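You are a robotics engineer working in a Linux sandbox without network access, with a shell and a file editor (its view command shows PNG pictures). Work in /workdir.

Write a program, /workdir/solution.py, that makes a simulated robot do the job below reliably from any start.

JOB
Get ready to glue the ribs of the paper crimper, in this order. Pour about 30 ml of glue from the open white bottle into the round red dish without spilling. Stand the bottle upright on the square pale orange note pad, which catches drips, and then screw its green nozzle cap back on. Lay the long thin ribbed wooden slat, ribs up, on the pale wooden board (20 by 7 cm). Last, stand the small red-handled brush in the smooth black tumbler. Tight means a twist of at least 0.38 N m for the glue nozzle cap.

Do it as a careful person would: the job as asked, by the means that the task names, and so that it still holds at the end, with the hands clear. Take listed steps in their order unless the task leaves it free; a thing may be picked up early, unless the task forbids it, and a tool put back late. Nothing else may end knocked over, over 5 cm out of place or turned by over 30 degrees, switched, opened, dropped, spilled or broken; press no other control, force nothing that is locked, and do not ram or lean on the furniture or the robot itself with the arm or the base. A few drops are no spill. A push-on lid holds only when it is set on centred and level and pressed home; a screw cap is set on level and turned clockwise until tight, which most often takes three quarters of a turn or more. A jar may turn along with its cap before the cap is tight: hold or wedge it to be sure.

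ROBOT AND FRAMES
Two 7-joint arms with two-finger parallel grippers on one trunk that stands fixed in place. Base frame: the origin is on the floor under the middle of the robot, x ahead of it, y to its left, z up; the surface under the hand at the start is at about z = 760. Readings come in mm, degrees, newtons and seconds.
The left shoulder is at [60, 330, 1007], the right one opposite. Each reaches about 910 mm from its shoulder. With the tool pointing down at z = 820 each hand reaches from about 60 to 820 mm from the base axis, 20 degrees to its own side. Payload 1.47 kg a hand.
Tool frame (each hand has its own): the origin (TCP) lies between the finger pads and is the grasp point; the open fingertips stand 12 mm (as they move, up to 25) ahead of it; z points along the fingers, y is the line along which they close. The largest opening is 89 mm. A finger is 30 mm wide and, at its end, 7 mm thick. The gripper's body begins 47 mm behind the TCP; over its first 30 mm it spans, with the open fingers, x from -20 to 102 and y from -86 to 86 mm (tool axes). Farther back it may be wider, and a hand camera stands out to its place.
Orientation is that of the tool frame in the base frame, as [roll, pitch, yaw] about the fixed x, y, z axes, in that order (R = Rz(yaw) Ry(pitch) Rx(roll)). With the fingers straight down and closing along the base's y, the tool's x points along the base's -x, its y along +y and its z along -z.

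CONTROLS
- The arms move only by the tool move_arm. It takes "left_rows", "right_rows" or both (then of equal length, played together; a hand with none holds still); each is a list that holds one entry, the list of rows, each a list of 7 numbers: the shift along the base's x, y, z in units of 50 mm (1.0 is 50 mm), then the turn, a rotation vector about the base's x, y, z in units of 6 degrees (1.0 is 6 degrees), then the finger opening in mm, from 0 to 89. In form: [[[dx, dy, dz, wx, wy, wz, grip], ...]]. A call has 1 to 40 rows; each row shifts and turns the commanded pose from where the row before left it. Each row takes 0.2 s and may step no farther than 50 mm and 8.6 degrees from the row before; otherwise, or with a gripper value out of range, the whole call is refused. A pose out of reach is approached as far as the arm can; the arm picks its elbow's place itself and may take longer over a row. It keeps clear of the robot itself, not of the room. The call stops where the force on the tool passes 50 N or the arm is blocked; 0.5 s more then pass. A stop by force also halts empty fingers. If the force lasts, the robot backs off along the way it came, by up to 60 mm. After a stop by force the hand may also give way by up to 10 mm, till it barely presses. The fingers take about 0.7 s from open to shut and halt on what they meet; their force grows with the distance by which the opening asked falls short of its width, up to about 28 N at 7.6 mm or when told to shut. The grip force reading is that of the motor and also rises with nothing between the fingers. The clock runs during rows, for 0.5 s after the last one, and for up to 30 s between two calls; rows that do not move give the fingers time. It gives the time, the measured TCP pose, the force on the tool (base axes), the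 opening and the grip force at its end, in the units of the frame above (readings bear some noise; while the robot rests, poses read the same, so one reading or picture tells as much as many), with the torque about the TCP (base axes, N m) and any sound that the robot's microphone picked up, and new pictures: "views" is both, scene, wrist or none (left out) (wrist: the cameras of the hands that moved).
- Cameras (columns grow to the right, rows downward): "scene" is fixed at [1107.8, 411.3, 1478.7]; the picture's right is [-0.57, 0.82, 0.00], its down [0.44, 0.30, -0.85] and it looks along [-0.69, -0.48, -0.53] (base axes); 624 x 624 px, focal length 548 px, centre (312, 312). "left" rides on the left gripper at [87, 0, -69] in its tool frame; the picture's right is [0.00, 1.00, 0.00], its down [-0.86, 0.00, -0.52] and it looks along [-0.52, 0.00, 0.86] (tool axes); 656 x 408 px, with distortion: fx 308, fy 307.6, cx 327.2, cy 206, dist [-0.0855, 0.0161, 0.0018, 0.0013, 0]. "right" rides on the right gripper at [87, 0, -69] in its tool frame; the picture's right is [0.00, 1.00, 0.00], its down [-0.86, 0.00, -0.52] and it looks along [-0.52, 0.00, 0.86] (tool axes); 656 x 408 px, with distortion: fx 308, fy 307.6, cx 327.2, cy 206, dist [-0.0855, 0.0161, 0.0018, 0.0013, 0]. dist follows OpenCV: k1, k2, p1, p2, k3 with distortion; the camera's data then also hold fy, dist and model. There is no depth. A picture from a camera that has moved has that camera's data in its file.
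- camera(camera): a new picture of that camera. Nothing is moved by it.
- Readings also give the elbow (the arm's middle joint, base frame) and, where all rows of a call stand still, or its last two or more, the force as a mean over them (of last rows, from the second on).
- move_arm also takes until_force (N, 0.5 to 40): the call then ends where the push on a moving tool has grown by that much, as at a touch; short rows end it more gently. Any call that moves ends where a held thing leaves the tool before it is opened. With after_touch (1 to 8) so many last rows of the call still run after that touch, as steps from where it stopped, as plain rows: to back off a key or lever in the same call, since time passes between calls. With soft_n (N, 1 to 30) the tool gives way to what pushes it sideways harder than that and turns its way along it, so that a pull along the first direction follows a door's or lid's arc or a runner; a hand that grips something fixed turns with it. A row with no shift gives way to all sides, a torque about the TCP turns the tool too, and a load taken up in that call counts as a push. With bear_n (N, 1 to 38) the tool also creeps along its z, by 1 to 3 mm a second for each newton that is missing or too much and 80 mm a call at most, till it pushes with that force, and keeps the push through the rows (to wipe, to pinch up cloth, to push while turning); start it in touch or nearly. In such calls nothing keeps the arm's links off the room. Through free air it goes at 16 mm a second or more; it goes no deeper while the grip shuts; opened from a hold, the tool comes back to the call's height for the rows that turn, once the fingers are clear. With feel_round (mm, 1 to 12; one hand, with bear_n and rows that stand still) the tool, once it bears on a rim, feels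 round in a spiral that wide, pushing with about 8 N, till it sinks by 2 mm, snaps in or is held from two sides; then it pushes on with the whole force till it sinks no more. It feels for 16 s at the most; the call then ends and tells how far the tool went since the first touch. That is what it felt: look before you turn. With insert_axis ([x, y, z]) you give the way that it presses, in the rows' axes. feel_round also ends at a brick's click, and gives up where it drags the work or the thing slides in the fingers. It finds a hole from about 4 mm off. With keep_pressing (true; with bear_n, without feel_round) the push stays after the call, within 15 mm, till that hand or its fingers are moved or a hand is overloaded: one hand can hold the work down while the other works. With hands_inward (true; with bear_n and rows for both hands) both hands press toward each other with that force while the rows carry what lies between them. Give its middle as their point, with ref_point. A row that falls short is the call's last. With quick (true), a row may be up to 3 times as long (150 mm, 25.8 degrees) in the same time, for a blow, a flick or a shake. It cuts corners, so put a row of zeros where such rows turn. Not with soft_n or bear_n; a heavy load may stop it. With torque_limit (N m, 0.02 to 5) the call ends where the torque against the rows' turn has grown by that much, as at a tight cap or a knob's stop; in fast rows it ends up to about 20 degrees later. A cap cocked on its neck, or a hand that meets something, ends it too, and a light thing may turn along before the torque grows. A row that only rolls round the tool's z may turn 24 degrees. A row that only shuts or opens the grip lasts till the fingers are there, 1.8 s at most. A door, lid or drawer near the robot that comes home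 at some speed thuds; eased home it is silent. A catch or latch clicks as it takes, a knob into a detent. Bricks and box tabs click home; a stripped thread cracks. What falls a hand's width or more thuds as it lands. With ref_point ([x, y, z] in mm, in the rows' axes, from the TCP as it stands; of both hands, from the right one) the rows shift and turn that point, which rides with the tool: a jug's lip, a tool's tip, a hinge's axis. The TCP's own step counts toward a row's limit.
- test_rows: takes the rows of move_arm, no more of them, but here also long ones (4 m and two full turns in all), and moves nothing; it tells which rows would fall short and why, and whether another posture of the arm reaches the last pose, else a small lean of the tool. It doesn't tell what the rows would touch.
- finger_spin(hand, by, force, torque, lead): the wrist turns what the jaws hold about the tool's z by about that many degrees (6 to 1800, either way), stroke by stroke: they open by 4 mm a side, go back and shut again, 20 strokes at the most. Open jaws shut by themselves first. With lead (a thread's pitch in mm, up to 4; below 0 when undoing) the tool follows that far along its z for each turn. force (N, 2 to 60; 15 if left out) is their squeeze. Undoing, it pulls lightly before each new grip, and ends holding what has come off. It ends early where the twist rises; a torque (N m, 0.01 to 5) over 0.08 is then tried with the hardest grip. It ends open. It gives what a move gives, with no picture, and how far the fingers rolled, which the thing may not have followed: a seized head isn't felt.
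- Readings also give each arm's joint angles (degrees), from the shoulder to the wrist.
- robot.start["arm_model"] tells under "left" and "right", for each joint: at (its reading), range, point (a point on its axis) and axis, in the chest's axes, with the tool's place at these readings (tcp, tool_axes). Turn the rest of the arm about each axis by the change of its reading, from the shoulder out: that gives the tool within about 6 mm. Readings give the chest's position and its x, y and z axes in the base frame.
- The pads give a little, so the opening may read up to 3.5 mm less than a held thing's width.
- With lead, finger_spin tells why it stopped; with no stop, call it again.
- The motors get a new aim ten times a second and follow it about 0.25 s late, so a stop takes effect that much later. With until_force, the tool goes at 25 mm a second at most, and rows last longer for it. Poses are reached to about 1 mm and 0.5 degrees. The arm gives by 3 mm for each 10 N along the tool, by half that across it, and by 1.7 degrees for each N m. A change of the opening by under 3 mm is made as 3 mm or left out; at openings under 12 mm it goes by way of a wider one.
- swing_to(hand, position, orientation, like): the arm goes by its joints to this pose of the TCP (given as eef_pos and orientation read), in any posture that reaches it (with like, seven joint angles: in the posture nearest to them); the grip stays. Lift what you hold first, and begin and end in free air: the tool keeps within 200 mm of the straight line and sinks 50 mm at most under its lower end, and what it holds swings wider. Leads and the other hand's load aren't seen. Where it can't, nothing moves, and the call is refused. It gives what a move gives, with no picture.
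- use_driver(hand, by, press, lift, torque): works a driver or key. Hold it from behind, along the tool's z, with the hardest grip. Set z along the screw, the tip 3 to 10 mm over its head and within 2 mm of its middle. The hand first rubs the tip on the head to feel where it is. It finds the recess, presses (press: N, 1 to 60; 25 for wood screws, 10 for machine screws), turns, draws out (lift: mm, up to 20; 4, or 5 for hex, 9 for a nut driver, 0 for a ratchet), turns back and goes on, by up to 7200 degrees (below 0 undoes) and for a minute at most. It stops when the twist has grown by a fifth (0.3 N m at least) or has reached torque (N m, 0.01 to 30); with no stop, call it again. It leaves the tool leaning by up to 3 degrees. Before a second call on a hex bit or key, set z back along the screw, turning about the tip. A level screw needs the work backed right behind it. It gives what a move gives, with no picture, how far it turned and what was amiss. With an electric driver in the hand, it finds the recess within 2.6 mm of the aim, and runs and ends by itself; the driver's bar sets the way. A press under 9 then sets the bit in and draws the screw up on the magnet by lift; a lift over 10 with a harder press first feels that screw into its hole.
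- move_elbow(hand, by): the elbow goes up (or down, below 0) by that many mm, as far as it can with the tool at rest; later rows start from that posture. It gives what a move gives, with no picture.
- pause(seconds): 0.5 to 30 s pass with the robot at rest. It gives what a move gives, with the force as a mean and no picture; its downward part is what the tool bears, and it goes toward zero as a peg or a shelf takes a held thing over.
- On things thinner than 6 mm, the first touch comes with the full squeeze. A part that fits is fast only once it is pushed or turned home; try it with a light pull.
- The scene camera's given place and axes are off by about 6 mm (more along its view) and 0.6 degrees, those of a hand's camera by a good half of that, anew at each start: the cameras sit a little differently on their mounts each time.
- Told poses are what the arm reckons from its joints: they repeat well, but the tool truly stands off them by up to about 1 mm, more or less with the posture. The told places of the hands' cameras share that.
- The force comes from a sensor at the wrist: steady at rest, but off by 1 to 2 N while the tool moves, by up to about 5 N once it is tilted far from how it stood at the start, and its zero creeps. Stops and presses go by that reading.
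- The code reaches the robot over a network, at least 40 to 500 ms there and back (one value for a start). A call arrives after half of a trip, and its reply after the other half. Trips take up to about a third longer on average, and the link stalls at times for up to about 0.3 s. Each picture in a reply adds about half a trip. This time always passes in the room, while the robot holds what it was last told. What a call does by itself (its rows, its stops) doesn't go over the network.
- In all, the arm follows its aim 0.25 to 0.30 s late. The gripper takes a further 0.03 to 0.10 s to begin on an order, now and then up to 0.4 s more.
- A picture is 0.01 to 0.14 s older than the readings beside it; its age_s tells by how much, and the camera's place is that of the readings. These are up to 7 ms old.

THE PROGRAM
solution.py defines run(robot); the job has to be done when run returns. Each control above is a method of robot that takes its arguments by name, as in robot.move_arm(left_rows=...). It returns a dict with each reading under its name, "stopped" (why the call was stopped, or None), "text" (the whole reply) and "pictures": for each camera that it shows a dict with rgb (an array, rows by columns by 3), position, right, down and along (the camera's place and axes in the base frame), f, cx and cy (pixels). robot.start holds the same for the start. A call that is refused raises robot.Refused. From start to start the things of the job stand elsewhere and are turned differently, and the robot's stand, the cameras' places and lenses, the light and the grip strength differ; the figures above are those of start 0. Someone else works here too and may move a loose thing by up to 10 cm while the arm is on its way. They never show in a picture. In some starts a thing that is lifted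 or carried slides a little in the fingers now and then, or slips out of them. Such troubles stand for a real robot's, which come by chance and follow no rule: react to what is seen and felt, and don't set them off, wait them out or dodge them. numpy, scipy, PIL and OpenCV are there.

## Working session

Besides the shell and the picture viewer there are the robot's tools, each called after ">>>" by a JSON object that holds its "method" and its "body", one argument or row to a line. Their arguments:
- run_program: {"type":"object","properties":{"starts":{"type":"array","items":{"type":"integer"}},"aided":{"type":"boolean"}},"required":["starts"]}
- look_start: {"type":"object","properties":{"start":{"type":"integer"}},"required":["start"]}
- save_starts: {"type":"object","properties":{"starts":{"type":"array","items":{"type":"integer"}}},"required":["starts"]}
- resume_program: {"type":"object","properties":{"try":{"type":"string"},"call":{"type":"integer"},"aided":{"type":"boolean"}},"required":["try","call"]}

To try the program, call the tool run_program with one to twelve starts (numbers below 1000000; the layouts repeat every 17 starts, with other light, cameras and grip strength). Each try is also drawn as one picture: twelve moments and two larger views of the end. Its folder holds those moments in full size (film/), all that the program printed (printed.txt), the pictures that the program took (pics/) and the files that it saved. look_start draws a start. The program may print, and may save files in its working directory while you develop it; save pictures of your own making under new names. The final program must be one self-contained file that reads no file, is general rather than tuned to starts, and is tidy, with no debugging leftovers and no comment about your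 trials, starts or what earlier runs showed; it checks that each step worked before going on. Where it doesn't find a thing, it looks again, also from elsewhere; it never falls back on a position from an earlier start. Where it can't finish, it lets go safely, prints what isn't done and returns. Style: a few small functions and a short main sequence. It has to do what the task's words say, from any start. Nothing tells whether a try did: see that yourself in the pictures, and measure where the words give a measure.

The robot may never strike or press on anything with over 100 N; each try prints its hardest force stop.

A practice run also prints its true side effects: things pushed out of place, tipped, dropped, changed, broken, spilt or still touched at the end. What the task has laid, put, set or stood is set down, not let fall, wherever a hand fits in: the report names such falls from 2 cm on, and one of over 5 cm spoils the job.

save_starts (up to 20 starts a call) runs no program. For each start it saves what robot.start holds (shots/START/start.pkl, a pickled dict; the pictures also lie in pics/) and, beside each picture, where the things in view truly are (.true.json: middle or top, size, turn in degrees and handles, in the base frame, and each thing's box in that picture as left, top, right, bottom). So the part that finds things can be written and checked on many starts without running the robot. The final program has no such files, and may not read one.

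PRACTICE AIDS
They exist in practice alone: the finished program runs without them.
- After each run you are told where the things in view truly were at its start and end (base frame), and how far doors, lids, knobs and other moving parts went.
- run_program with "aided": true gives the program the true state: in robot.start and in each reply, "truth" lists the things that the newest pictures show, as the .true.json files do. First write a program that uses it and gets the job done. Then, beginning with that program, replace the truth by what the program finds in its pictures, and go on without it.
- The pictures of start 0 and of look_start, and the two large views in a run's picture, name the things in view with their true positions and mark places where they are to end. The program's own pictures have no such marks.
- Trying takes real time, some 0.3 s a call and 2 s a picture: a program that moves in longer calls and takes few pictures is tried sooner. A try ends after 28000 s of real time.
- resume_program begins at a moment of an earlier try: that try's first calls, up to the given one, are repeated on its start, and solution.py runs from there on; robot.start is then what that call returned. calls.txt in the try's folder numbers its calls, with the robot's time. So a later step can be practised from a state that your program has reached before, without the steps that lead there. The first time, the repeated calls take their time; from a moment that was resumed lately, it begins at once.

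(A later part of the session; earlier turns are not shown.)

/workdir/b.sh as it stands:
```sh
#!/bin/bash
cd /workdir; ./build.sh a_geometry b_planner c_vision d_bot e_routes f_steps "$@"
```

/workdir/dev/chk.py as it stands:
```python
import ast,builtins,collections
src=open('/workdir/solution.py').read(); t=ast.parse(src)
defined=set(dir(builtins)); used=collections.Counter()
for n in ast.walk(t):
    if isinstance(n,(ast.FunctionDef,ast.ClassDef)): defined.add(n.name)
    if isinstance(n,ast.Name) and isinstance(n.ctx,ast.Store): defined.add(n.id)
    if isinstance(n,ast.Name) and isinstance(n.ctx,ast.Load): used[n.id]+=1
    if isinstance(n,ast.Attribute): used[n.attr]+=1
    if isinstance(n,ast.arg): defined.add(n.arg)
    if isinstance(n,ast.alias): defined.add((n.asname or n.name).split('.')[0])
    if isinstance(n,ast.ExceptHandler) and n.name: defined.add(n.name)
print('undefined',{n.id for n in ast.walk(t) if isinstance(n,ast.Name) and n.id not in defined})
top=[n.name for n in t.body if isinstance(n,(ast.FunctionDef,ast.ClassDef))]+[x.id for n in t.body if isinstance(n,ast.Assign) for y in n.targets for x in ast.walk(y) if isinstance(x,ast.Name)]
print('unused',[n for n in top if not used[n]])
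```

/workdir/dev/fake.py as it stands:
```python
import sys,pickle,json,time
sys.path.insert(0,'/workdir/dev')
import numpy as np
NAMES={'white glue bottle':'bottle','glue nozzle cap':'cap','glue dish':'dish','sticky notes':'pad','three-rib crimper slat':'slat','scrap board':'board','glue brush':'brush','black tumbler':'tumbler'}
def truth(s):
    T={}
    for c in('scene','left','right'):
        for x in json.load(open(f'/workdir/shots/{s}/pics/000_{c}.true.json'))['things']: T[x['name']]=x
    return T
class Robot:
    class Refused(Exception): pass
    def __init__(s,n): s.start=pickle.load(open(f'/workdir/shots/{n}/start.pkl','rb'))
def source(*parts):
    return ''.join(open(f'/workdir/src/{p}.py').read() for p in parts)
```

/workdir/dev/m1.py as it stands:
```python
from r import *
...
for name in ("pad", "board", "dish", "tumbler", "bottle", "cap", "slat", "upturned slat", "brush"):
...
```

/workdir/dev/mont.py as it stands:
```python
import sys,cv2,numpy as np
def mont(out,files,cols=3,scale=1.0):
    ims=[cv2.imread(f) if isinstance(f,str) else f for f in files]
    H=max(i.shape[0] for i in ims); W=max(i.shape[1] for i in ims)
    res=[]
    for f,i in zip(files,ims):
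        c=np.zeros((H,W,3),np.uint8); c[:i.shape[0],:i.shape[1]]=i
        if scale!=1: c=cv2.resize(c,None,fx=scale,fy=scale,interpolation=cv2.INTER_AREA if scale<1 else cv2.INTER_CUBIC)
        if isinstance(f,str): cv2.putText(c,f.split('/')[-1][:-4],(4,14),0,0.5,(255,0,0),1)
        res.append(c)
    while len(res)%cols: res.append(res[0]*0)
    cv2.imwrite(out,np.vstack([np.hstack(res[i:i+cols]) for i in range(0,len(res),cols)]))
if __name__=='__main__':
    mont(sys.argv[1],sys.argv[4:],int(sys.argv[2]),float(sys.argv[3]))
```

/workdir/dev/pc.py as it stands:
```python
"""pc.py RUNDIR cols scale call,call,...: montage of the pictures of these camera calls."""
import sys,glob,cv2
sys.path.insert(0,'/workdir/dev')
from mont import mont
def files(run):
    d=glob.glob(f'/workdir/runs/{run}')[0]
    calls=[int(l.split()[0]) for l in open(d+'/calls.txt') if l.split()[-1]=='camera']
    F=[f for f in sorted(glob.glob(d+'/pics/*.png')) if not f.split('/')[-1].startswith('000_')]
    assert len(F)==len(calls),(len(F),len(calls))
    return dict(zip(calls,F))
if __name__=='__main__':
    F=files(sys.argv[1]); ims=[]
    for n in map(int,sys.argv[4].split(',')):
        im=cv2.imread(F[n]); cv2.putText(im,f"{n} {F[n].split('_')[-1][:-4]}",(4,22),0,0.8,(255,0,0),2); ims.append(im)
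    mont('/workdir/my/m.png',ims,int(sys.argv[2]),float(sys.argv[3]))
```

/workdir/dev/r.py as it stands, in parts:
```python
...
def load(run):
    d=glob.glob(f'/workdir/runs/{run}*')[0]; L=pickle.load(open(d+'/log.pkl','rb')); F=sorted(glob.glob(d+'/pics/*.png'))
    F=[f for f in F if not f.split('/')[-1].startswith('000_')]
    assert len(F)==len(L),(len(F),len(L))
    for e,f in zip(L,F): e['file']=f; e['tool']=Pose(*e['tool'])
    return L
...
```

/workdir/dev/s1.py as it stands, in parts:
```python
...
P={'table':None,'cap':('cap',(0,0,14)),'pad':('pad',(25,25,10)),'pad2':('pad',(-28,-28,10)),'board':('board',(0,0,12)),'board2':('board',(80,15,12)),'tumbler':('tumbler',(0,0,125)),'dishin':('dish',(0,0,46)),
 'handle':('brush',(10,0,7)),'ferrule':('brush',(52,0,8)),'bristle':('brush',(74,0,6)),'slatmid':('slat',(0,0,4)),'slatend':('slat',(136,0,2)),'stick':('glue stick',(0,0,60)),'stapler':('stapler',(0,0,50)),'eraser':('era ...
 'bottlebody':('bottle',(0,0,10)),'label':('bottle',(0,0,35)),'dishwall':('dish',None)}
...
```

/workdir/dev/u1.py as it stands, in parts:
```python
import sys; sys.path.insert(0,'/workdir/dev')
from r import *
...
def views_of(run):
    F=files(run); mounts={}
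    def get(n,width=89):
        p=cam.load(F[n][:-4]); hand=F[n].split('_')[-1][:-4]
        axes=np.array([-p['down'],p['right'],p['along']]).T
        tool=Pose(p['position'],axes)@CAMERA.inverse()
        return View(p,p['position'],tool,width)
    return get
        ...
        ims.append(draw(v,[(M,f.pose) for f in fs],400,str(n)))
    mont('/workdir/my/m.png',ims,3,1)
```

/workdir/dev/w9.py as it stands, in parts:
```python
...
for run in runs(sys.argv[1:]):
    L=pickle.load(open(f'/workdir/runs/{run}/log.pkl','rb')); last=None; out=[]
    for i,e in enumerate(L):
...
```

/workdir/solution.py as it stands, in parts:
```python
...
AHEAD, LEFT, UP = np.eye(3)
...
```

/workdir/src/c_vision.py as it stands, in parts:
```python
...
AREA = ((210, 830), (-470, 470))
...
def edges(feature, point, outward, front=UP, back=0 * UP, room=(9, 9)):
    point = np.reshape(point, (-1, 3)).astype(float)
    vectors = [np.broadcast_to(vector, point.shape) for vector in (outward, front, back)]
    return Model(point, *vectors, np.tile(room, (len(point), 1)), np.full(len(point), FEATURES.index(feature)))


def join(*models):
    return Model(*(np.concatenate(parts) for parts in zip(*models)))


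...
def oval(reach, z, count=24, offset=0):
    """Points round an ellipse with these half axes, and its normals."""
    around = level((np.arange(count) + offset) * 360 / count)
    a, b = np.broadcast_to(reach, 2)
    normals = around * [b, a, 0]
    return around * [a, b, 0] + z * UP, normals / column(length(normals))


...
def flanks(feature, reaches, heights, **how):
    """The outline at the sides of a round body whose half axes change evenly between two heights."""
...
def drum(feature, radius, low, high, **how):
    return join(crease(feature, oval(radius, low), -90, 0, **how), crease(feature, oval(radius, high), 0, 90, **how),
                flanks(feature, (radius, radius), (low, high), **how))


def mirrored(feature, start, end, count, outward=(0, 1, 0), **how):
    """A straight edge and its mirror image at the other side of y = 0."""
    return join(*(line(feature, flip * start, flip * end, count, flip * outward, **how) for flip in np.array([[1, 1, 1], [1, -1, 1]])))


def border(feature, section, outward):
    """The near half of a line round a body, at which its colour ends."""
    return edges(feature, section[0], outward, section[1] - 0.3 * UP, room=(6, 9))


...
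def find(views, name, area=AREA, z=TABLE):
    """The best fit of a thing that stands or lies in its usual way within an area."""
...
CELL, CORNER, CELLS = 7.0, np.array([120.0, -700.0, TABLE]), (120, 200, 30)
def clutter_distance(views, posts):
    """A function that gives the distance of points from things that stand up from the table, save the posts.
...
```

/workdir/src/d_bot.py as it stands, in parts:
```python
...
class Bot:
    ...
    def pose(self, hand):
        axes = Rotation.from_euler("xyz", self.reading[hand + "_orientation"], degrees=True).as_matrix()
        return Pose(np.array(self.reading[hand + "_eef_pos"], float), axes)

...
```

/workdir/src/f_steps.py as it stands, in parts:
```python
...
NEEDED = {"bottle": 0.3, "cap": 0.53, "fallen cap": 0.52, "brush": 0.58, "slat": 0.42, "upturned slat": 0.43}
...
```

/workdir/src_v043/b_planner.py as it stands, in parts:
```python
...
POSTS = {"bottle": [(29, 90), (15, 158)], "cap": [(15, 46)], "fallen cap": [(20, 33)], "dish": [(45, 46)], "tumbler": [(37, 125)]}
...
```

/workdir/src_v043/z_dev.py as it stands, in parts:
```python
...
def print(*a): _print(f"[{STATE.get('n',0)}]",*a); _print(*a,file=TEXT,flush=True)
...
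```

```bash
cd /workdir && export OMP_NUM_THREADS=1 OPENBLAS_NUM_THREADS=1; ./b.sh; cat dev/r.py; cat dev/m1.py; cat > dev/k2.py <<'EOF'
import sys; sys.path.insert(0,'/workdir/dev')
from r import *
from pc import files
from u1 import views_of
from mont import mont
ims=[]
for run in sys.argv[1].split(','):
    get=views_of(run); V=[get(2+2*i) for i in range(14)]
    L=pickle.load(open(f'/workdir/runs/{run}/log.pkl','rb')); T=L[-1]['truth']
    posts=[(*T[n]['centre'][:2],r,760+h) for n in ('bottle','dish','tumbler','cap') for r,h in POSTS[n]]
    for sub in ([],[4],[5],[4,6]):
        W=V[:8]+[V[2*i+k] for i in sub for k in (0,1)]
        cl=clutter_distance(W,posts)
        P=CORNER+CELL*np.stack(np.indices(CELLS),-1); d=cl(P)
        h=(d<0).sum(2)*CELL
        im=cv2.applyColorMap(np.uint8(h*255/160),cv2.COLORMAP_JET)[::-1,::-1]; im=cv2.resize(im,None,fx=2,fy=2,interpolation=0)
        for n,x in T.items():
            c=x['centre']; u,v=int((700-c[1])/CELL*2),int((120+840-c[0])/CELL*2)
            cv2.putText(im,n[:6],(u,v),0,0.3,(255,255,255),1)
        cv2.putText(im,f'{run} {sub}',(4,12),0,0.45,(255,255,255),1); ims.append(im)
        g=np.array(T['glue stick']['centre'],float); print(run,sub,[round(float(cl(np.array([[g[0],g[1],z]]))[0])) for z in (800,830,845,860,880)])
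mont('/workdir/my/m.png',ims,4,1)
EOF
python dev/k2.py 049_start397,049_start391,049_start393,049_start400
```

```text
1384 ../solution.py
import sys,glob,pickle,time; sys.path.insert(0,'/workdir/dev')
from fake import source
from mont import mont
import cam
exec(source('a_geometry','b_planner','c_vision','d_bot','e_routes','f_steps'))
np.set_printoptions(precision=2,suppress=True,linewidth=170)
def load(run):
    d=glob.glob(f'/workdir/runs/{run}*')[0]; L=pickle.load(open(d+'/log.pkl','rb')); F=sorted(glob.glob(d+'/pics/*.png'))
    F=[f for f in F if not f.split('/')[-1].startswith('000_')]
    assert len(F)==len(L),(len(F),len(L))
    for e,f in zip(L,F): e['file']=f; e['tool']=Pose(*e['tool'])
    return L
def view(e): return View(cam.load(e['file'][:-4]),e['position'],e['tool'],e['width'])
def lab(e):
    im=cv2.imread(e['file']); cv2.putText(im,f"{e['n']} {e['tag'][-45:]} {e['hand']}",(4,18),0,0.6,(255,0,0),2); return im
def draw(v,items,size=None,text='',crop=True):
    im=v.rgb[:,:,::-1].clip(0,255).astype(np.uint8); im[np.isnan(v.veil)]//=2; im[np.isnan(v.veil),0]+=60; H,W=im.shape[:2]; P=[]
    for model,pose in items:
        eye=pose[1].T@(v.position-pose[0]); s=((eye-model.point)*model.front).sum(1)>0; b=((eye-model.point)*model.back).sum(1)>0
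        P.append(v.project(pose[0]+model.point[s!=b]@pose[1].T))
    px=np.vstack(P); ok=(px[:,0]>0)&(px[:,0]<W)&(px[:,1]>0)&(px[:,1]<H); size=size or 300
    if not ok.any(): return np.zeros((size,size,3),np.uint8)
    lo,hi=px[ok].min(0),px[ok].max(0); c=(lo+hi)/2; half=(hi-lo).max()/2+14; k=size/2/half
    out=cv2.warpAffine(im,np.array([[k,0,size/2-k*c[0]],[0,k,size/2-k*c[1]]]),(size,size),flags=cv2.INTER_CUBIC)
    for pts,col in zip(P,[(255,0,255),(0,0,255),(255,255,0)]):
        for p in pts: cv2.circle(out,tuple(((p-c)*k*16+size*8).astype(int)),22,col,-1,cv2.LINE_AA,4)
    cv2.putText(out,text,(3,14),0,0.45,(255,255,255),3);cv2.putText(out,text,(3,14),0,0.45,(0,0,0),1); return out
if __name__=='__main__':
    L=load(sys.argv[1]); pat=sys.argv[2].split(',')
    sel=[e for e in L if any((p.isdigit() and e['n']==int(p)) or (not p.isdigit() and p in e['tag']) for p in pat)]
    mont('/workdir/my/m.png',[lab(e) for e in sel],int(sys.argv[3]),float(sys.argv[4]))
from r import *
import resource
rss('start')
L=load('029_start210'); E=[e for e in L if e['tag']=='survey'][:8]
views=[view(e) for e in E]; rss('views')
for name in ("pad", "board", "dish", "tumbler", "bottle", "cap", "slat", "upturned slat", "brush"):
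    f=find(views,name); rss(f'{name} {f.score:.2f} {f.pose.position}')
c=clutter_distance(views,[]); rss('clutter')
049_start397 [] [164, 168, 173, 178, 187]
049_start397 [4] [-4, 4, 18, 34, 54]
049_start397 [5] [-4, -4, -4, 3, 19]
049_start397 [4, 6] [-4, -4, -4, 3, 19]
049_start391 [] [-4, -4, 4, 20, 40]
049_start391 [4] [-4, -4, -3, -4, 11]
049_start391 [5] [-4, -4, -3, -4, 11]
049_start391 [4, 6] [-4, -4, -3, -4, 11]
049_start393 [] [-4, -4, 4, 20, 40]
049_start393 [4] [-4, -4, -4, -1, 18]
049_start393 [5] [-4, -4, -4, -1, 18]
049_start393 [4, 6] [-4, -4, -4, -1, 18]
049_start400 [] [-4, -4, -3, 13, 32]
049_start400 [4] [-4, -4, -3, -4, 11]
049_start400 [5] [-4, -4, -3, -4, 11]
049_start400 [4, 6] [-4, -4, -3, -4, 11]
```

View /workdir/my/m.png

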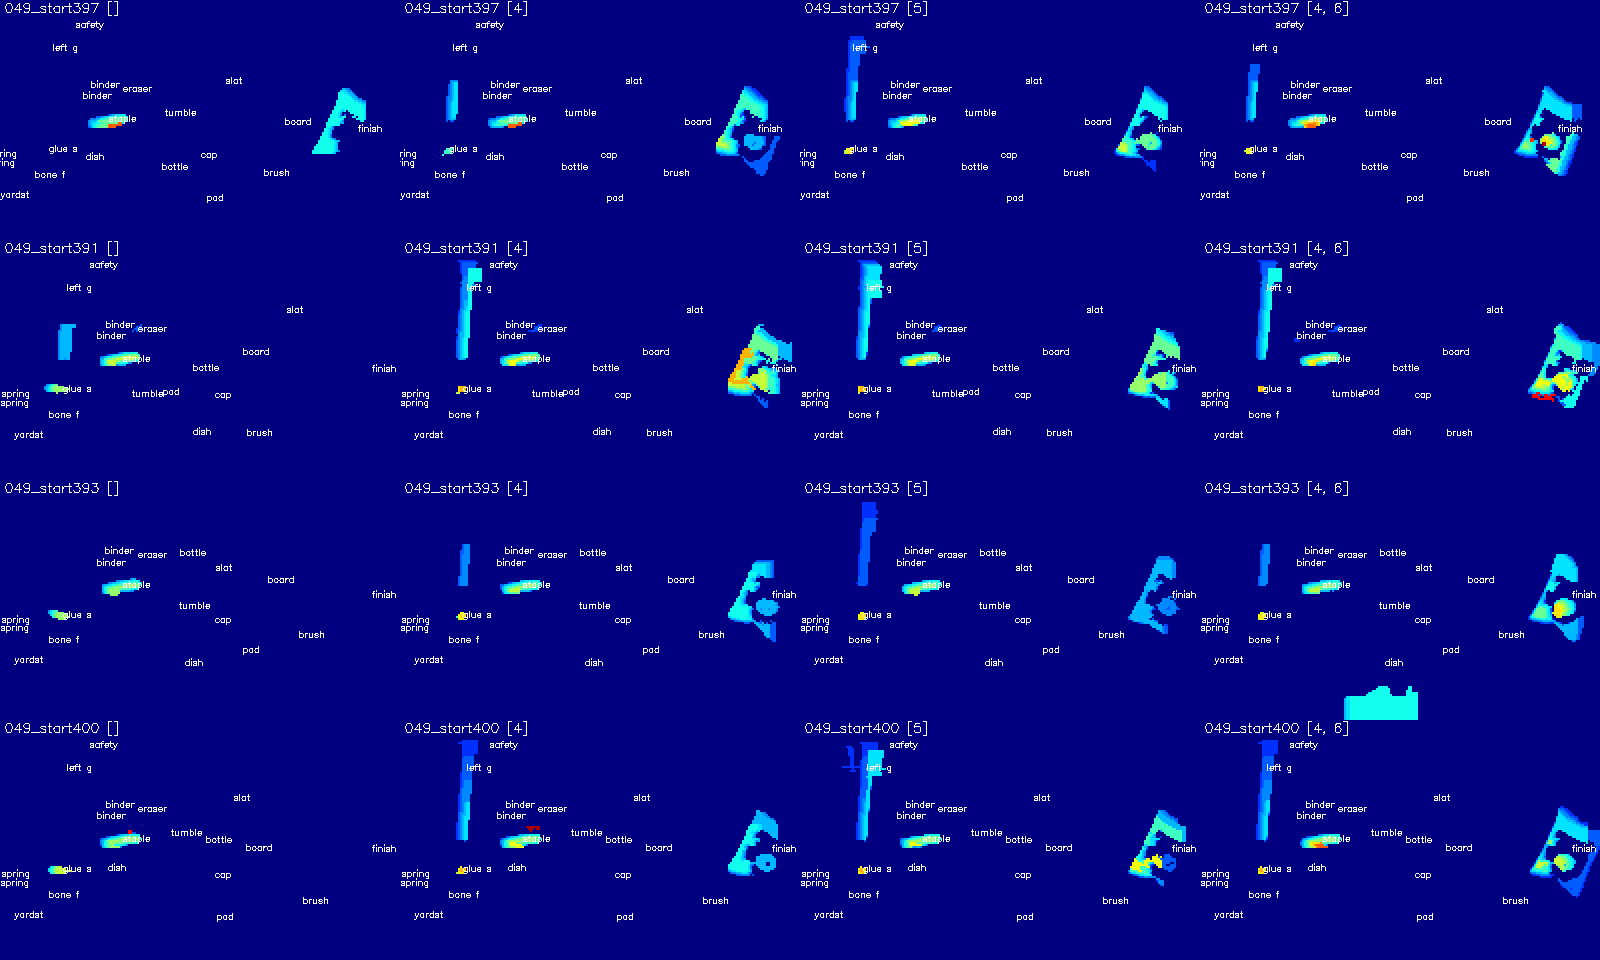

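```bash
cd /workdir && export OMP_NUM_THREADS=1 OPENBLAS_NUM_THREADS=1; cat > dev/k3.py <<'EOF'
import sys; sys.path.insert(0,'/workdir/dev')
from r import *
from pc import files
from u1 import views_of
for run in sys.argv[1].split(','):
    get=views_of(run); V=[get(2+2*i) for i in range(14)]
    L=pickle.load(open(f'/workdir/runs/{run}/log.pkl','rb')); T=L[-1]['truth']
    W=V[:8]+V[10:12]
    print(run)
    for name in ("pad", "board", "dish", "tumbler", "bottle", "cap", "slat", "brush","fallen cap","upturned slat"):
        out=[]
        for views,area in ((V[:8],AREA),(W,((210,850),(-510,510)))):
            t=time.process_time(); f=find(views,name,area); e=f.pose.position[:2]-T[name.split()[-1]]['centre'][:2]
            out.append(f'{f.score:.2f}/{f.count:.0f} err {e.round(1)} {time.process_time()-t:.1f}s')
        for area in (((210,850),(450,510)),((210,850),(-510,-430)),((800,850),(-510,510))):
            f=find(W,name,area); out.append(f'edge {f.score:.2f} {f.pose.position[:2].round()}')
        print(f'  {name:14}',NEEDED.get(name,.35),' | '.join(out),flush=True)
EOF
(python dev/k3.py 049_start397,049_start391 > my/a.txt &  python dev/k3.py 049_start393,049_start400 > my/b.txt; wait); cat my/a.txt my/b.txt
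```

```text
049_start397
  pad            0.35 0.75/133 err [-0.3 -0.2] 3.6s | 0.75/134 err [-0.2 -0.5] 3.4s | edge 0.03 [223. 495.] | edge -0.03 [ 434. -459.] | edge 0.08 [839. 423.]
  board          0.35 0.86/222 err [0.6 0.1] 6.7s | 0.88/270 err [0.3 0.3] 5.3s | edge 0.18 [238. 499.] | edge 0.19 [ 843. -480.] | edge 0.26 [847. 384.]
  dish           0.35 0.68/165 err [-2.6 -7.5] 1.4s | 0.71/228 err [-1.6 -6.2] 1.9s | edge 0.04 [577. 518.] | edge 0.12 [ 448. -458.] | edge 0.10 [849. 306.]
  tumbler        0.35 0.77/121 err [-2.3 -2.7] 0.9s | 0.77/127 err [-2.3 -2.8] 1.2s | edge 0.11 [247. 439.] | edge 0.08 [ 576. -483.] | edge 0.12 [789. 414.]
  bottle         0.3 0.59/335 err [-1. -2.] 6.4s | 0.60/394 err [-0.7 -1.7] 9.5s | edge 0.14 [333. 525.] | edge 0.19 [ 493. -480.] | edge 0.17 [ 807. -151.]
  cap            0.53 0.80/184 err [-0.8  0.1] 1.1s | 0.81/203 err [-0.8  0.1] 1.4s | edge 0.26 [426. 523.] | edge 0.14 [ 749. -436.] | edge 0.06 [ 818. -434.]
  slat           0.42 0.76/403 err [-0.8  0. ] 6.7s | 0.78/469 err [-0.9  0. ] 7.3s | edge 0.06 [213. 480.] | edge 0.07 [ 726. -412.] | edge 0.21 [797. 201.]
  brush          0.58 0.84/133 err [0.3 1.2] 5.4s | 0.85/139 err [0.3 1.2] 6.7s | edge 0.37 [565. 510.] | edge 0.28 [ 409. -456.] | edge 0.39 [836. 346.]
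  fallen cap     0.52 0.60/197 err [-0.9 -1. ] 4.2s | 0.59/205 err [-0.8 -1. ] 5.2s | edge 0.37 [427. 531.] | edge 0.16 [ 744. -425.] | edge 0.10 [ 802. -433.]
  upturned slat  0.43 0.51/232 err [-104.4 -239.2] 5.5s | 0.48/285 err [-104.4 -238.6] 6.9s | edge 0.17 [794. 494.] | edge 0.14 [ 228. -481.] | edge 0.33 [ 811. -129.]
049_start391
  pad            0.35 0.70/226 err [4.1 4.2] 2.1s | 0.66/266 err [4.1 3.8] 2.2s | edge 0.04 [321. 518.] | edge 0.01 [ 736. -421.] | edge 0.03 [844. 390.]
  board          0.35 0.77/287 err [5.6 1.8] 6.0s | 0.74/334 err [5.8 2.5] 7.4s | edge 0.20 [237. 497.] | edge 0.44 [ 764. -407.] | edge 0.26 [ 834. -318.]
  dish           0.35 0.62/248 err [4.4 2.7] 2.1s | 0.62/256 err [4.3 2.6] 2.6s | edge 0.04 [578. 509.] | edge 0.11 [ 451. -510.] | edge 0.11 [861. 268.]
  tumbler        0.35 0.74/81 err [4.4 1.7] 1.3s | 0.77/96 err [4.3 1.5] 1.6s | edge 0.09 [255. 451.] | edge 0.07 [ 583. -447.] | edge 0.15 [846. 410.]
  bottle         0.3 0.62/393 err [5.3 2.2] 6.3s | 0.61/408 err [5.4 2.1] 9.1s | edge 0.14 [203. 467.] | edge 0.19 [ 760. -481.] | edge 0.18 [ 816. -191.]
  cap            0.53 0.77/177 err [4.9 3.8] 1.4s | 0.74/203 err [4.8 4. ] 1.8s | edge 0.41 [434. 500.] | edge 0.08 [ 756. -486.] | edge 0.06 [851.  44.]
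  slat           0.42 0.66/210 err [6.2 0.7] 5.8s | 0.63/284 err [6.7 1.9] 10.8s | edge 0.12 [226. 497.] | edge 0.29 [ 709. -394.] | edge 0.14 [807. 155.]
  brush          0.58 0.82/108 err [3.4 2.6] 6.0s | 0.82/108 err [3.4 2.6] 7.1s | edge 0.34 [574. 472.] | edge 0.25 [ 411. -510.] | edge 0.39 [846. 306.]
  fallen cap     0.52 0.58/184 err [4.3 5.1] 5.7s | 0.61/210 err [4.3 4.5] 6.8s | edge 0.38 [434. 494.] | edge 0.10 [ 751. -476.] | edge 0.06 [831.  57.]
  upturned slat  0.43 0.47/149 err [7.3 1.3] 7.9s | 0.47/201 err [6.9 2.5] 10.8s | edge 0.29 [212. 472.] | edge 0.24 [ 842. -440.] | edge 0.29 [ 857. -188.]
049_start393
  pad            0.35 0.81/174 err [0.7 3.1] 3.7s | 0.83/193 err [0.7 3.1] 3.5s | edge -0.09 [847. 472.] | edge -0.07 [ 789. -472.] | edge -0.04 [ 813. -383.]
  board          0.35 0.86/210 err [0.6 3.2] 5.6s | 0.87/258 err [0.6 2.8] 6.4s | edge 0.14 [251. 453.] | edge 0.24 [ 307. -472.] | edge 0.33 [772. 366.]
  dish           0.35 0.72/262 err [0.8 2.5] 1.5s | 0.72/277 err [0.9 2.5] 1.8s | edge 0.07 [798. 461.] | edge 0.15 [ 495. -505.] | edge 0.10 [ 813. -427.]
  tumbler        0.35 0.76/109 err [-1.1  2.8] 0.9s | 0.76/110 err [-1.1  2.8] 1.6s | edge 0.12 [742. 437.] | edge 0.07 [ 247. -452.] | edge 0.10 [833. 392.]
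  bottle         0.3 0.63/323 err [-0.7  2.2] 7.2s | 0.65/351 err [-0.8  2.2] 10.4s | edge 0.17 [467. 491.] | edge 0.16 [ 254. -479.] | edge 0.24 [ 801. -209.]
  cap            0.53 0.78/229 err [0.3 3.1] 1.5s | 0.80/259 err [0.3 3.1] 1.8s | edge 0.43 [482. 490.] | edge 0.09 [ 800. -480.] | edge 0.10 [ 798. -197.]
  slat           0.42 0.68/391 err [0.1 3. ] 7.9s | 0.69/463 err [0.5 2.9] 8.1s | edge 0.12 [371. 514.] | edge 0.08 [ 776. -460.] | edge 0.45 [765. -76.]
  brush          0.58 0.80/89 err [2.  1.7] 5.5s | 0.82/109 err [2.1 1.7] 7.2s | edge 0.37 [618. 465.] | edge 0.26 [ 460. -502.] | edge 0.32 [815. 451.]
  fallen cap     0.52 0.57/233 err [1.3 1.2] 4.5s | 0.60/269 err [ 1.9 -0.2] 5.4s | edge 0.49 [479. 484.] | edge 0.12 [ 797. -471.] | edge 0.12 [ 797. -471.]
  upturned slat  0.43 0.57/253 err [-0.1  2.1] 6.1s | 0.58/305 err [0.5 2.6] 6.9s | edge 0.31 [277. 454.] | edge 0.34 [ 280. -432.] | edge 0.41 [ 802. -174.]
049_start400
  pad            0.35 0.71/122 err [-0.6  2.1] 2.4s | 0.73/132 err [-0.4  2.2] 2.4s | edge -0.00 [317. 508.] | edge -0.00 [ 433. -512.] | edge -0.06 [845. 386.]
  board          0.35 0.87/269 err [0.1 1.3] 4.1s | 0.87/317 err [0.7 1.1] 4.7s | edge 0.26 [231. 490.] | edge 0.30 [ 825. -470.] | edge 0.32 [ 825. -471.]
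  dish           0.35 0.73/203 err [-0.7  0.4] 2.1s | 0.75/247 err [-0.8  0.7] 2.2s | edge 0.04 [578. 506.] | edge 0.14 [ 444. -506.] | edge 0.11 [853. 266.]
  tumbler        0.35 0.78/118 err [-0.4  0.6] 0.8s | 0.77/122 err [-0.4  0.7] 1.1s | edge 0.10 [692. 519.] | edge 0.07 [ 568. -441.] | edge 0.16 [839. 405.]
  bottle         0.3 0.64/365 err [0.8 0.2] 7.9s | 0.65/380 err [0.8 0.3] 10.8s | edge 0.15 [200. 465.] | edge 0.17 [ 757. -489.] | edge 0.19 [ 810. -192.]
  cap            0.53 0.79/181 err [0.9 1.3] 1.2s | 0.81/211 err [1.6 1.3] 1.8s | edge 0.41 [429. 495.] | edge 0.11 [ 745. -480.] | edge 0.06 [847. -90.]
  slat           0.42 0.74/355 err [-0.3  0.3] 8.9s | 0.75/421 err [0.2 0.4] 8.8s | edge 0.10 [222. 517.] | edge 0.09 [ 240. -462.] | edge 0.13 [801. 162.]
  brush          0.58 0.74/66 err [-1.3  4. ] 6.9s | 0.80/93 err [-0.8  3.9] 7.1s | edge 0.35 [568. 468.] | edge 0.29 [ 407. -501.] | edge 0.40 [839. 303.]
  fallen cap     0.52 0.60/188 err [-0.1  2.6] 5.9s | 0.62/222 err [ 3.  -1.6] 7.3s | edge 0.39 [429. 489.] | edge 0.16 [ 740. -471.] | edge 0.10 [ 796. -475.]
  upturned slat  0.43 0.50/265 err [-220.5  -26.3] 6.7s | 0.52/300 err [-217.7  -25.3] 10.2s | edge 0.34 [208. 469.] | edge 0.24 [ 210. -487.] | edge 0.29 [ 832. -178.]
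```

```bash
cd /workdir/dev && cat ed.py; python - <<'EOF'
from ed import sub
sub('f_steps',("(260, 110, 1060), (380, 290, 1030)])","(260, 110, 1060), (380, 290, 1030), (480, 480, 1060)])"))
sub('c_vision',("AREA = ((210, 830), (-470, 470))","AREA = ((210, 850), (-500, 500))"))
EOF
cd ..; ./b.sh; awk 'length>135{print FILENAME": "FNR": "length}' src/[a-f]_*.py; for f in dev/g1.py dev/g2.py dev/g5.py dev/g6.py src/x3.py src/x5.py src/x8.py src/x9.py; do echo "== $f"; head -30 $f | cut -c1-220; done; grep -l -i "weigh\|pause" dev/*.py old/* 2>/dev/null
```

```text
def sub(path, *pairs):
    path='/workdir/src/'+path+'.py'; s=open(path).read()
    for a,b in pairs:
        assert s.count(a)==1,(path,a,s.count(a))
        s=s.replace(a,b)
    open(path,'w').write(s)
def cut(path,start,end,new):
    path='/workdir/src/'+path+'.py'; s=open(path).read()
    i=s.index(start); j=s.index(end,i) if end else len(s)
    open(path,'w').write(s[:i]+new+s[j:])
1384 ../solution.py
src/c_vision.py: 27: 136
src/c_vision.py: 174: 175
src/c_vision.py: 184: 137
src/c_vision.py: 195: 140
src/c_vision.py: 202: 153
src/c_vision.py: 313: 145
src/e_routes.py: 107: 136
== dev/g1.py
from v0 import *
import cam
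RIM=join(edges("white",*oval(42.5,46.5,72),room=(1.5,1.5)),edges("red",*oval(45.5,46,72),room=(1.2,9)))
ims=[]
def unwrap(v,foot,az,zs):
    r=np.interp(zs,[4,46],[34.5,41.0]); P=foot+level(az)[None]*r[:,None,None]+zs[:,None,None]*UP
    return P
for name in '038_right 047_right 054_right 064_right 065_left 104_right 113_right 122_right 123_left 160_right 168_right 176_right 177_left 037_left'.split():
    p=cam.load(f'/workdir/runs/005_start12/pics/{name}'); v=View(p)
    f=refine([v],RIM,(np.array([411,86,760.]),np.eye(3)),(8,8,8,0,0,0),12)
    az=bearing(f.position-v.position)+np.arange(-180,180,1.5); zs=np.arange(56,-8,-0.25); P=unwrap(v,f.position,az,zs)
    im=cv2.remap(v.rgb,v.project(P),None,cv2.INTER_LINEAR)[:,:,::-1].clip(0,255).astype(np.uint8); im=cv2.resize(im,None,fx=1.5,fy=1.5)
    for z in range(0,50,5): y=int((56-z)*6); cv2.line(im,(0,y),(8,y),(255,0,0),1); cv2.line(im,(178,y),(182,y),(255,0,0),1); cv2.putText(im,str(z),(10,y+3),0,0.35,(255,0,0),1)
    cv2.putText(im,name,(100,14),0,0.5,(255,0,0),1); ims.append(im)
    print(name,(f.position-[411,86,760]).round(1),round(f.score,2),(v.position-f.position).round())
mont('/workdir/my/m.png',ims,4)
== dev/g2.py
import sys,glob; sys.path.insert(0,'/workdir/dev')
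from fake import source
from mont import mont
import cam
exec(source('a_geometry','b_planner','d_vision'))
ims=[]
for f in sorted(glob.glob('/workdir/runs/005_start12/pics/*right.png'))+sorted(glob.glob('/workdir/runs/004_start12/pics/*right.png')):
    p=cam.load(f[:-4]); v=View(p,p['position'])
    fit=refine([v],RIM,Pose(np.array([405,85,760.]),np.eye(3)),(8,8,8,0,0,0),12); dish=fit.pose
    if fit.score<0.3: continue
    way = np.arange(6, DISH_RADIUS + 16, 0.2)
    radius, depth = np.minimum(way, DISH_RADIUS), PUDDLE_DEPTH + (way - DISH_RADIUS).clip(0)
    around = level(bearing(dish.position - v.position) + np.r_[-60:61])
    shore = dish.position + column(DISH_FLOOR + depth) * UP + radius[:, None] * around[:, None]
    light = v.read(tones(v.rgb, 0.7)[0], shore); drop = np.nan_to_num(light[:, :-10] - light[:, 10:])
    im=cv2.remap(v.rgb,v.project(shore),None,cv2.INTER_LINEAR)[:,:,::-1].clip(0,255).astype(np.uint8)
    for i,(e,s) in enumerate(zip(drop.argmax(1)+5,drop.max(1))):
        if i%3==0: im[i,e]=(0,0,255) if s>0.1 else (255,0,0)
    im=cv2.resize(np.ascontiguousarray(im.transpose(1,0,2)[::-1]),None,fx=1.5,fy=1.2); a=glue_amount(v,dish)
    cv2.putText(im,f'{f[-31:-28]} {f[-13:-10]} {a:.1f} {np.median(drop.max(1)):.2f}',(2,12),0,0.4,(255,0,0),1); ims.append(im)
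mont('/workdir/my/m.png',ims,9)
== dev/g5.py
from r import *
import os
runs=[os.path.basename(os.path.dirname(p)) for p in sorted(glob.glob('/workdir/runs/*/log.pkl'))]
out={}
for run in runs:
    try: L=load(run)
    except Exception as e: continue
    E=[e for e in L if 'meter_out' in e['tag'] and e['fits']]
    if len(E)<10: continue
    rows=[]
    for e in E:
        v=View(cam.load(e['file'][:-4]),e['position']); dish=Pose(*e['fits'][-1][2])
        way = np.arange(6, DISH_RADIUS + 16, 0.2)
        radius, depth = np.minimum(way, DISH_RADIUS), PUDDLE_DEPTH + (way - DISH_RADIUS).clip(0)
        around = level(bearing(dish.position - v.position) + np.r_[-50:-13, 14:51])
        shore = dish.position + column(DISH_FLOOR + depth) * UP + radius[:, None] * around[:, None]
        T=tones(v.rgb,0.7)
        rows.append(dict(n=e['n'],a=glue_amount(v,dish),light=v.read(T[0],shore),red=v.read(T[1],shore),blue=v.read(T[2],shore)))
    out[run]=rows
    print(run,len(rows),flush=True)
pickle.dump(out,open('g5.pkl','wb'))
== dev/g6.py
import pickle,numpy as np,cv2,warnings
warnings.simplefilter('ignore')
from mont import mont
D=pickle.load(open('g5.pkl','rb'))
ims=[]
for run,rows in D.items():
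    prof=np.array([np.nanmedian(r['light'],0) for r in rows])
    im=((np.nan_to_num(prof,nan=3)-4.0)/1.6*255).clip(0,255).astype(np.uint8)
    im=cv2.cvtColor(cv2.resize(im,(480,360),interpolation=cv2.INTER_NEAREST),cv2.COLOR_GRAY2BGR)
    cv2.putText(im,run,(4,14),0,0.5,(255,0,0),1); ims.append(im)
    print(run)
    s=''
    for r in rows[::max(1,len(rows)//24)]+rows[-1:]:
        L=r['light']; drop=np.nan_to_num(L[:,:-10]-L[:,10:]); st=np.median(drop.max(1))
        mid=np.nanmedian(L[:,:70]-rows[0]['light'][:,:70])
        s+=f" {r['a']:.0f}/{st:.2f}/{mid:+.2f}"
    print(s)
mont('/workdir/my/m.png',ims,3,1)
== src/x3.py

STOP=23.5
def run(robot):
    bot=Bot(robot); STATE['bot']=bot; _note(robot.start)
    for n in MODELS:
        x=TRUTH[n]; bot.things[n]=Pose(np.array([*x['centre'][:2],TABLE]),upright(x['yaw']))
    for h in HANDS: park(bot,h)
    route, options = bottle_route(bot, True); hand, choice = take(bot, "bottle", route, options, count=1500, into="dish")
    dish=bot.things['dish']; spout=choice['spout']; aim=Pose(dish.position+0*level(spout),dish.axes)
    def tip(t,lift=0,turn=6,at=aim): bot.move(hand,pouring(at,spout,t).raised(lift)@bot.held['bottle'].grasp,step=25,turn=turn)
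    def look():
        v=bot.view(hand); d=_refine([v],RIM,dish,(4,4,2,0,0,0),16).pose; return glue_amount(v,d)
    if STOP:
        bot.move(hand,route(**choice).carry[1],step=25,turn=6); tip(55,40); tip(72); t=72
        while t<100:
            t+=0.7; tip(t,turn=0.1)
            if look()>STOP: break
        tip(65); bot.call('pause',seconds=2); look(); tip(75); look(); tip(55); look(); tip(55,40)
    dump=Pose(np.array([390,25,TABLE+40.]),dish.axes)
    tip(55,20,at=dump)
    for t in (80,95,110,120,130):
        try: tip(t,at=dump,turn=3)
        except Trouble as e: print(e)
    bot.call('pause',seconds=10); bot.view(hand); print(TRUTH['bottle'])
    pickle.dump(LOG,open('log.pkl','wb'))
== src/x5.py
DOSE=-5
STEPS=STEPS[:3]
ROUNDS=6
_put=put_cap_on
def put_cap_on(bot):
    if STATE.get('dropped'): return _put(bot)
    STATE['dropped']=1
    hand,choice=take(bot,'cap',*cap_route(bot),into='bottle')
    p=bot.pose(hand); q=Pose(p.position-60*UP,attitude(p.heading,35))
    bot.play(hand,[q]); bot.held.clear(); bot.jaws(hand,45); bot.call('pause',seconds=3)
    raise Trouble('test drop')
== src/x8.py

POUR=False
def stand_bottle(bot): pass
def run(robot):
    bot=Bot(robot); STATE['bot']=bot; _note(robot.start)
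    survey(bot,0)
    try:
        if POUR: pour_glue(bot)
        else: take(bot,'bottle',*bottle_route(bot,True),count=1500,into='dish')
        print('reading',bot.glue)
        def route(way,spout,far):
            d=bot.things['dish']; at=Pose(d.position+column(far)*level(way)+90*UP,d.axes); g=bot.held['bottle'].grasp
            return transfer(bot,'bottle',None,200,[pouring(at,spout,0,g.heading).at(TABLE+200)]+[pouring(at,spout,t,g.heading) for t in (55,80,105,135)],0)
        p=bot.plans([bot.held['bottle'].hand],route,{'way':HEADINGS,'spout':HEADINGS,'far':[130,160]},swing=False,handled='bottle',count=2000)[0]
        R=route(**p.choice).carry
        bot.move(p.hand,*R[:3],step=25,turn=6)
        if POUR:
            helper=other_hand(p.hand); stand_by(bot,helper,bot.things['dish'].position); bot.view(helper)
        bot.move(p.hand,*R[3:],turn=3)
        bot.call('pause',seconds=25); bot.view(p.hand)
    except Trouble as e: print(e)
    pickle.dump(LOG,open('log.pkl','wb'))
== src/x9.py

STEPS=STEPS[4:]
_regard=regard
def regard(bot,name,*a):
    v=_regard(bot,name,*a)
    if not STATE.get('once'):
        STATE['once']=1; raise Trouble('test')
    return v
dev/cam.py
dev/e1.py
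dev/e2.py
dev/e3.py
dev/e4.py
dev/v5.py
```

```bash
cd /workdir/dev && python - <<'EOF'
from ed import sub
sub('c_vision',
("""    return join(edges(feature, points - rise / 2, normals - 0.3 * UP, **how), edges(feature, points * [inner / outer, inner / outer, 1] + rise / 2, 0.3 * UP - normals, **how))
""","""    return join(edges(feature, points - rise / 2, normals - 0.3 * UP, **how),
                edges(feature, points * [inner / outer, inner / outer, 1] + rise / 2, 0.3 * UP - normals, **how))
"""),
("""YAWS = {"bottle": (180, 45), "fallen cap": (360, 30), "pad": (90, 10), "board": (180, 6), "slat": (180, 4), "upturned slat": (180, 4), "brush": (360, 8)}
""","""YAWS = {"bottle": (180, 45), "fallen cap": (360, 30), "pad": (90, 10), "board": (180, 6), "slat": (180, 4),
        "upturned slat": (180, 4), "brush": (360, 8)}
"""),
("""        behind = np.array([ndimage.map_coordinates(bare, ((ground - CORNER) / CELL)[..., :2].transpose(2, 0, 1), order=0) for ground in grounds])
""","""        behind = np.array([ndimage.map_coordinates(bare, ((ground - CORNER) / CELL)[..., :2].transpose(2, 0, 1), order=0)
                           for ground in grounds])
"""),
("""    "brush": join(mirrored("red", (-78, 2.9, 4), (-40, 4.8, 5), 4, room=(3, 9)), mirrored("red", (-28, 5, 5), (28, 4.3, 5), 5, room=(3, 9)),
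""","""    "brush": join(mirrored("red", (-78, 2.9, 4), (-40, 4.8, 5), 4, room=(3, 9)),
                  mirrored("red", (-28, 5, 5), (28, 4.3, 5), 5, room=(3, 9)),
"""),
("""    "cap": join(drum("green", 14.5, 0, 15.5), flanks("green", (4.3, 1.3), (26, 46), room=(2, 9)), border("green", oval(1.3, 46, 6), UP)),
""","""    "cap": join(drum("green", 14.5, 0, 15.5), flanks("green", (4.3, 1.3), (26, 46), room=(2, 9)),
                border("green", oval(1.3, 46, 6), UP)),
"""))
EOF
cd ..; grep -n -B3 -A1 "seeing$" src/c_vision.py | head; tail -3 src/b_planner.py | cat -A | cut -c1-80; cat build.sh; ./b.sh; python dev/chk.py; grep -n -B3 -- "-- seeing" solution.py
```

```text
1:# ---------------------------------------------------------------- seeing
2-
                choice[name] = np.where(RANDOM.random(count) < 0.3, choice[name]
        return found$
$
#!/bin/bash
cd /workdir/src; cat $(for p in "$@"; do echo $p.py; done) > ../solution.py; python -m py_compile ../solution.py && wc -l ../solution.py
1389 ../solution.py
undefined set()
unused ['run']
291-                choice[name] = np.where(RANDOM.random(count) < 0.3, choice[name], [parent.choice[name] for parent in parents])
292-        return found
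293-
294:# ---------------------------------------------------------------- seeing
```

```bash
cd /workdir && echo >> src/b_planner.py && ./b.sh && grep -n -B3 -- "# -----" solution.py | grep -v '^--$' | awk 'NR%4==1||NR%4==2||NR%4==3' | grep -v -- '-$' | head -20; cp solution.py solution_v050.py; rm -rf src_v050; cp -r src src_v050
```

```text
1390 ../solution.py
28-        raise Trouble(complaint)
111-        return self.yaw + 180
292-        return found
387-        return np.where((front != back)[:, shown], np.minimum(contrast, np.float32(1.2 / 255) * read(1, -inward) - 0.2), np.nan)
504-    ((-14.6, 44.4, 7), (-14.6, 44.4, -17), (-0.7, -0.7, 0)), ((15, 51.4, 8), (15, 51.4, -5), (0.7, 0.7, 0)))))
588-    return np.median(np.where(strength > 0.18, np.pi * radius[edge] ** 2 * depth[edge] / 1000, 0))
617-    return lambda points: ndimage.map_coordinates(field, np.moveaxis((points - CORNER) / CELL, -1, 0), order=1, cval=999.0)
743-        return self.begin(route, self.plans(hands, route, options, **how))
903-    return route, {"heading": HEADINGS, "pitch": [40, 50, 60], "distance": [330, 400, 470, 540, 610]}
996-    return view
1089-    return abs(pose.position[2] - base.position[2] - height) < 5 and all(offset(pose, base) < extent)
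1155-    clear_away(bot, hand)
1255-    raise Trouble("the cap does not get tight")
1319-    clear_away(bot, hand)
```

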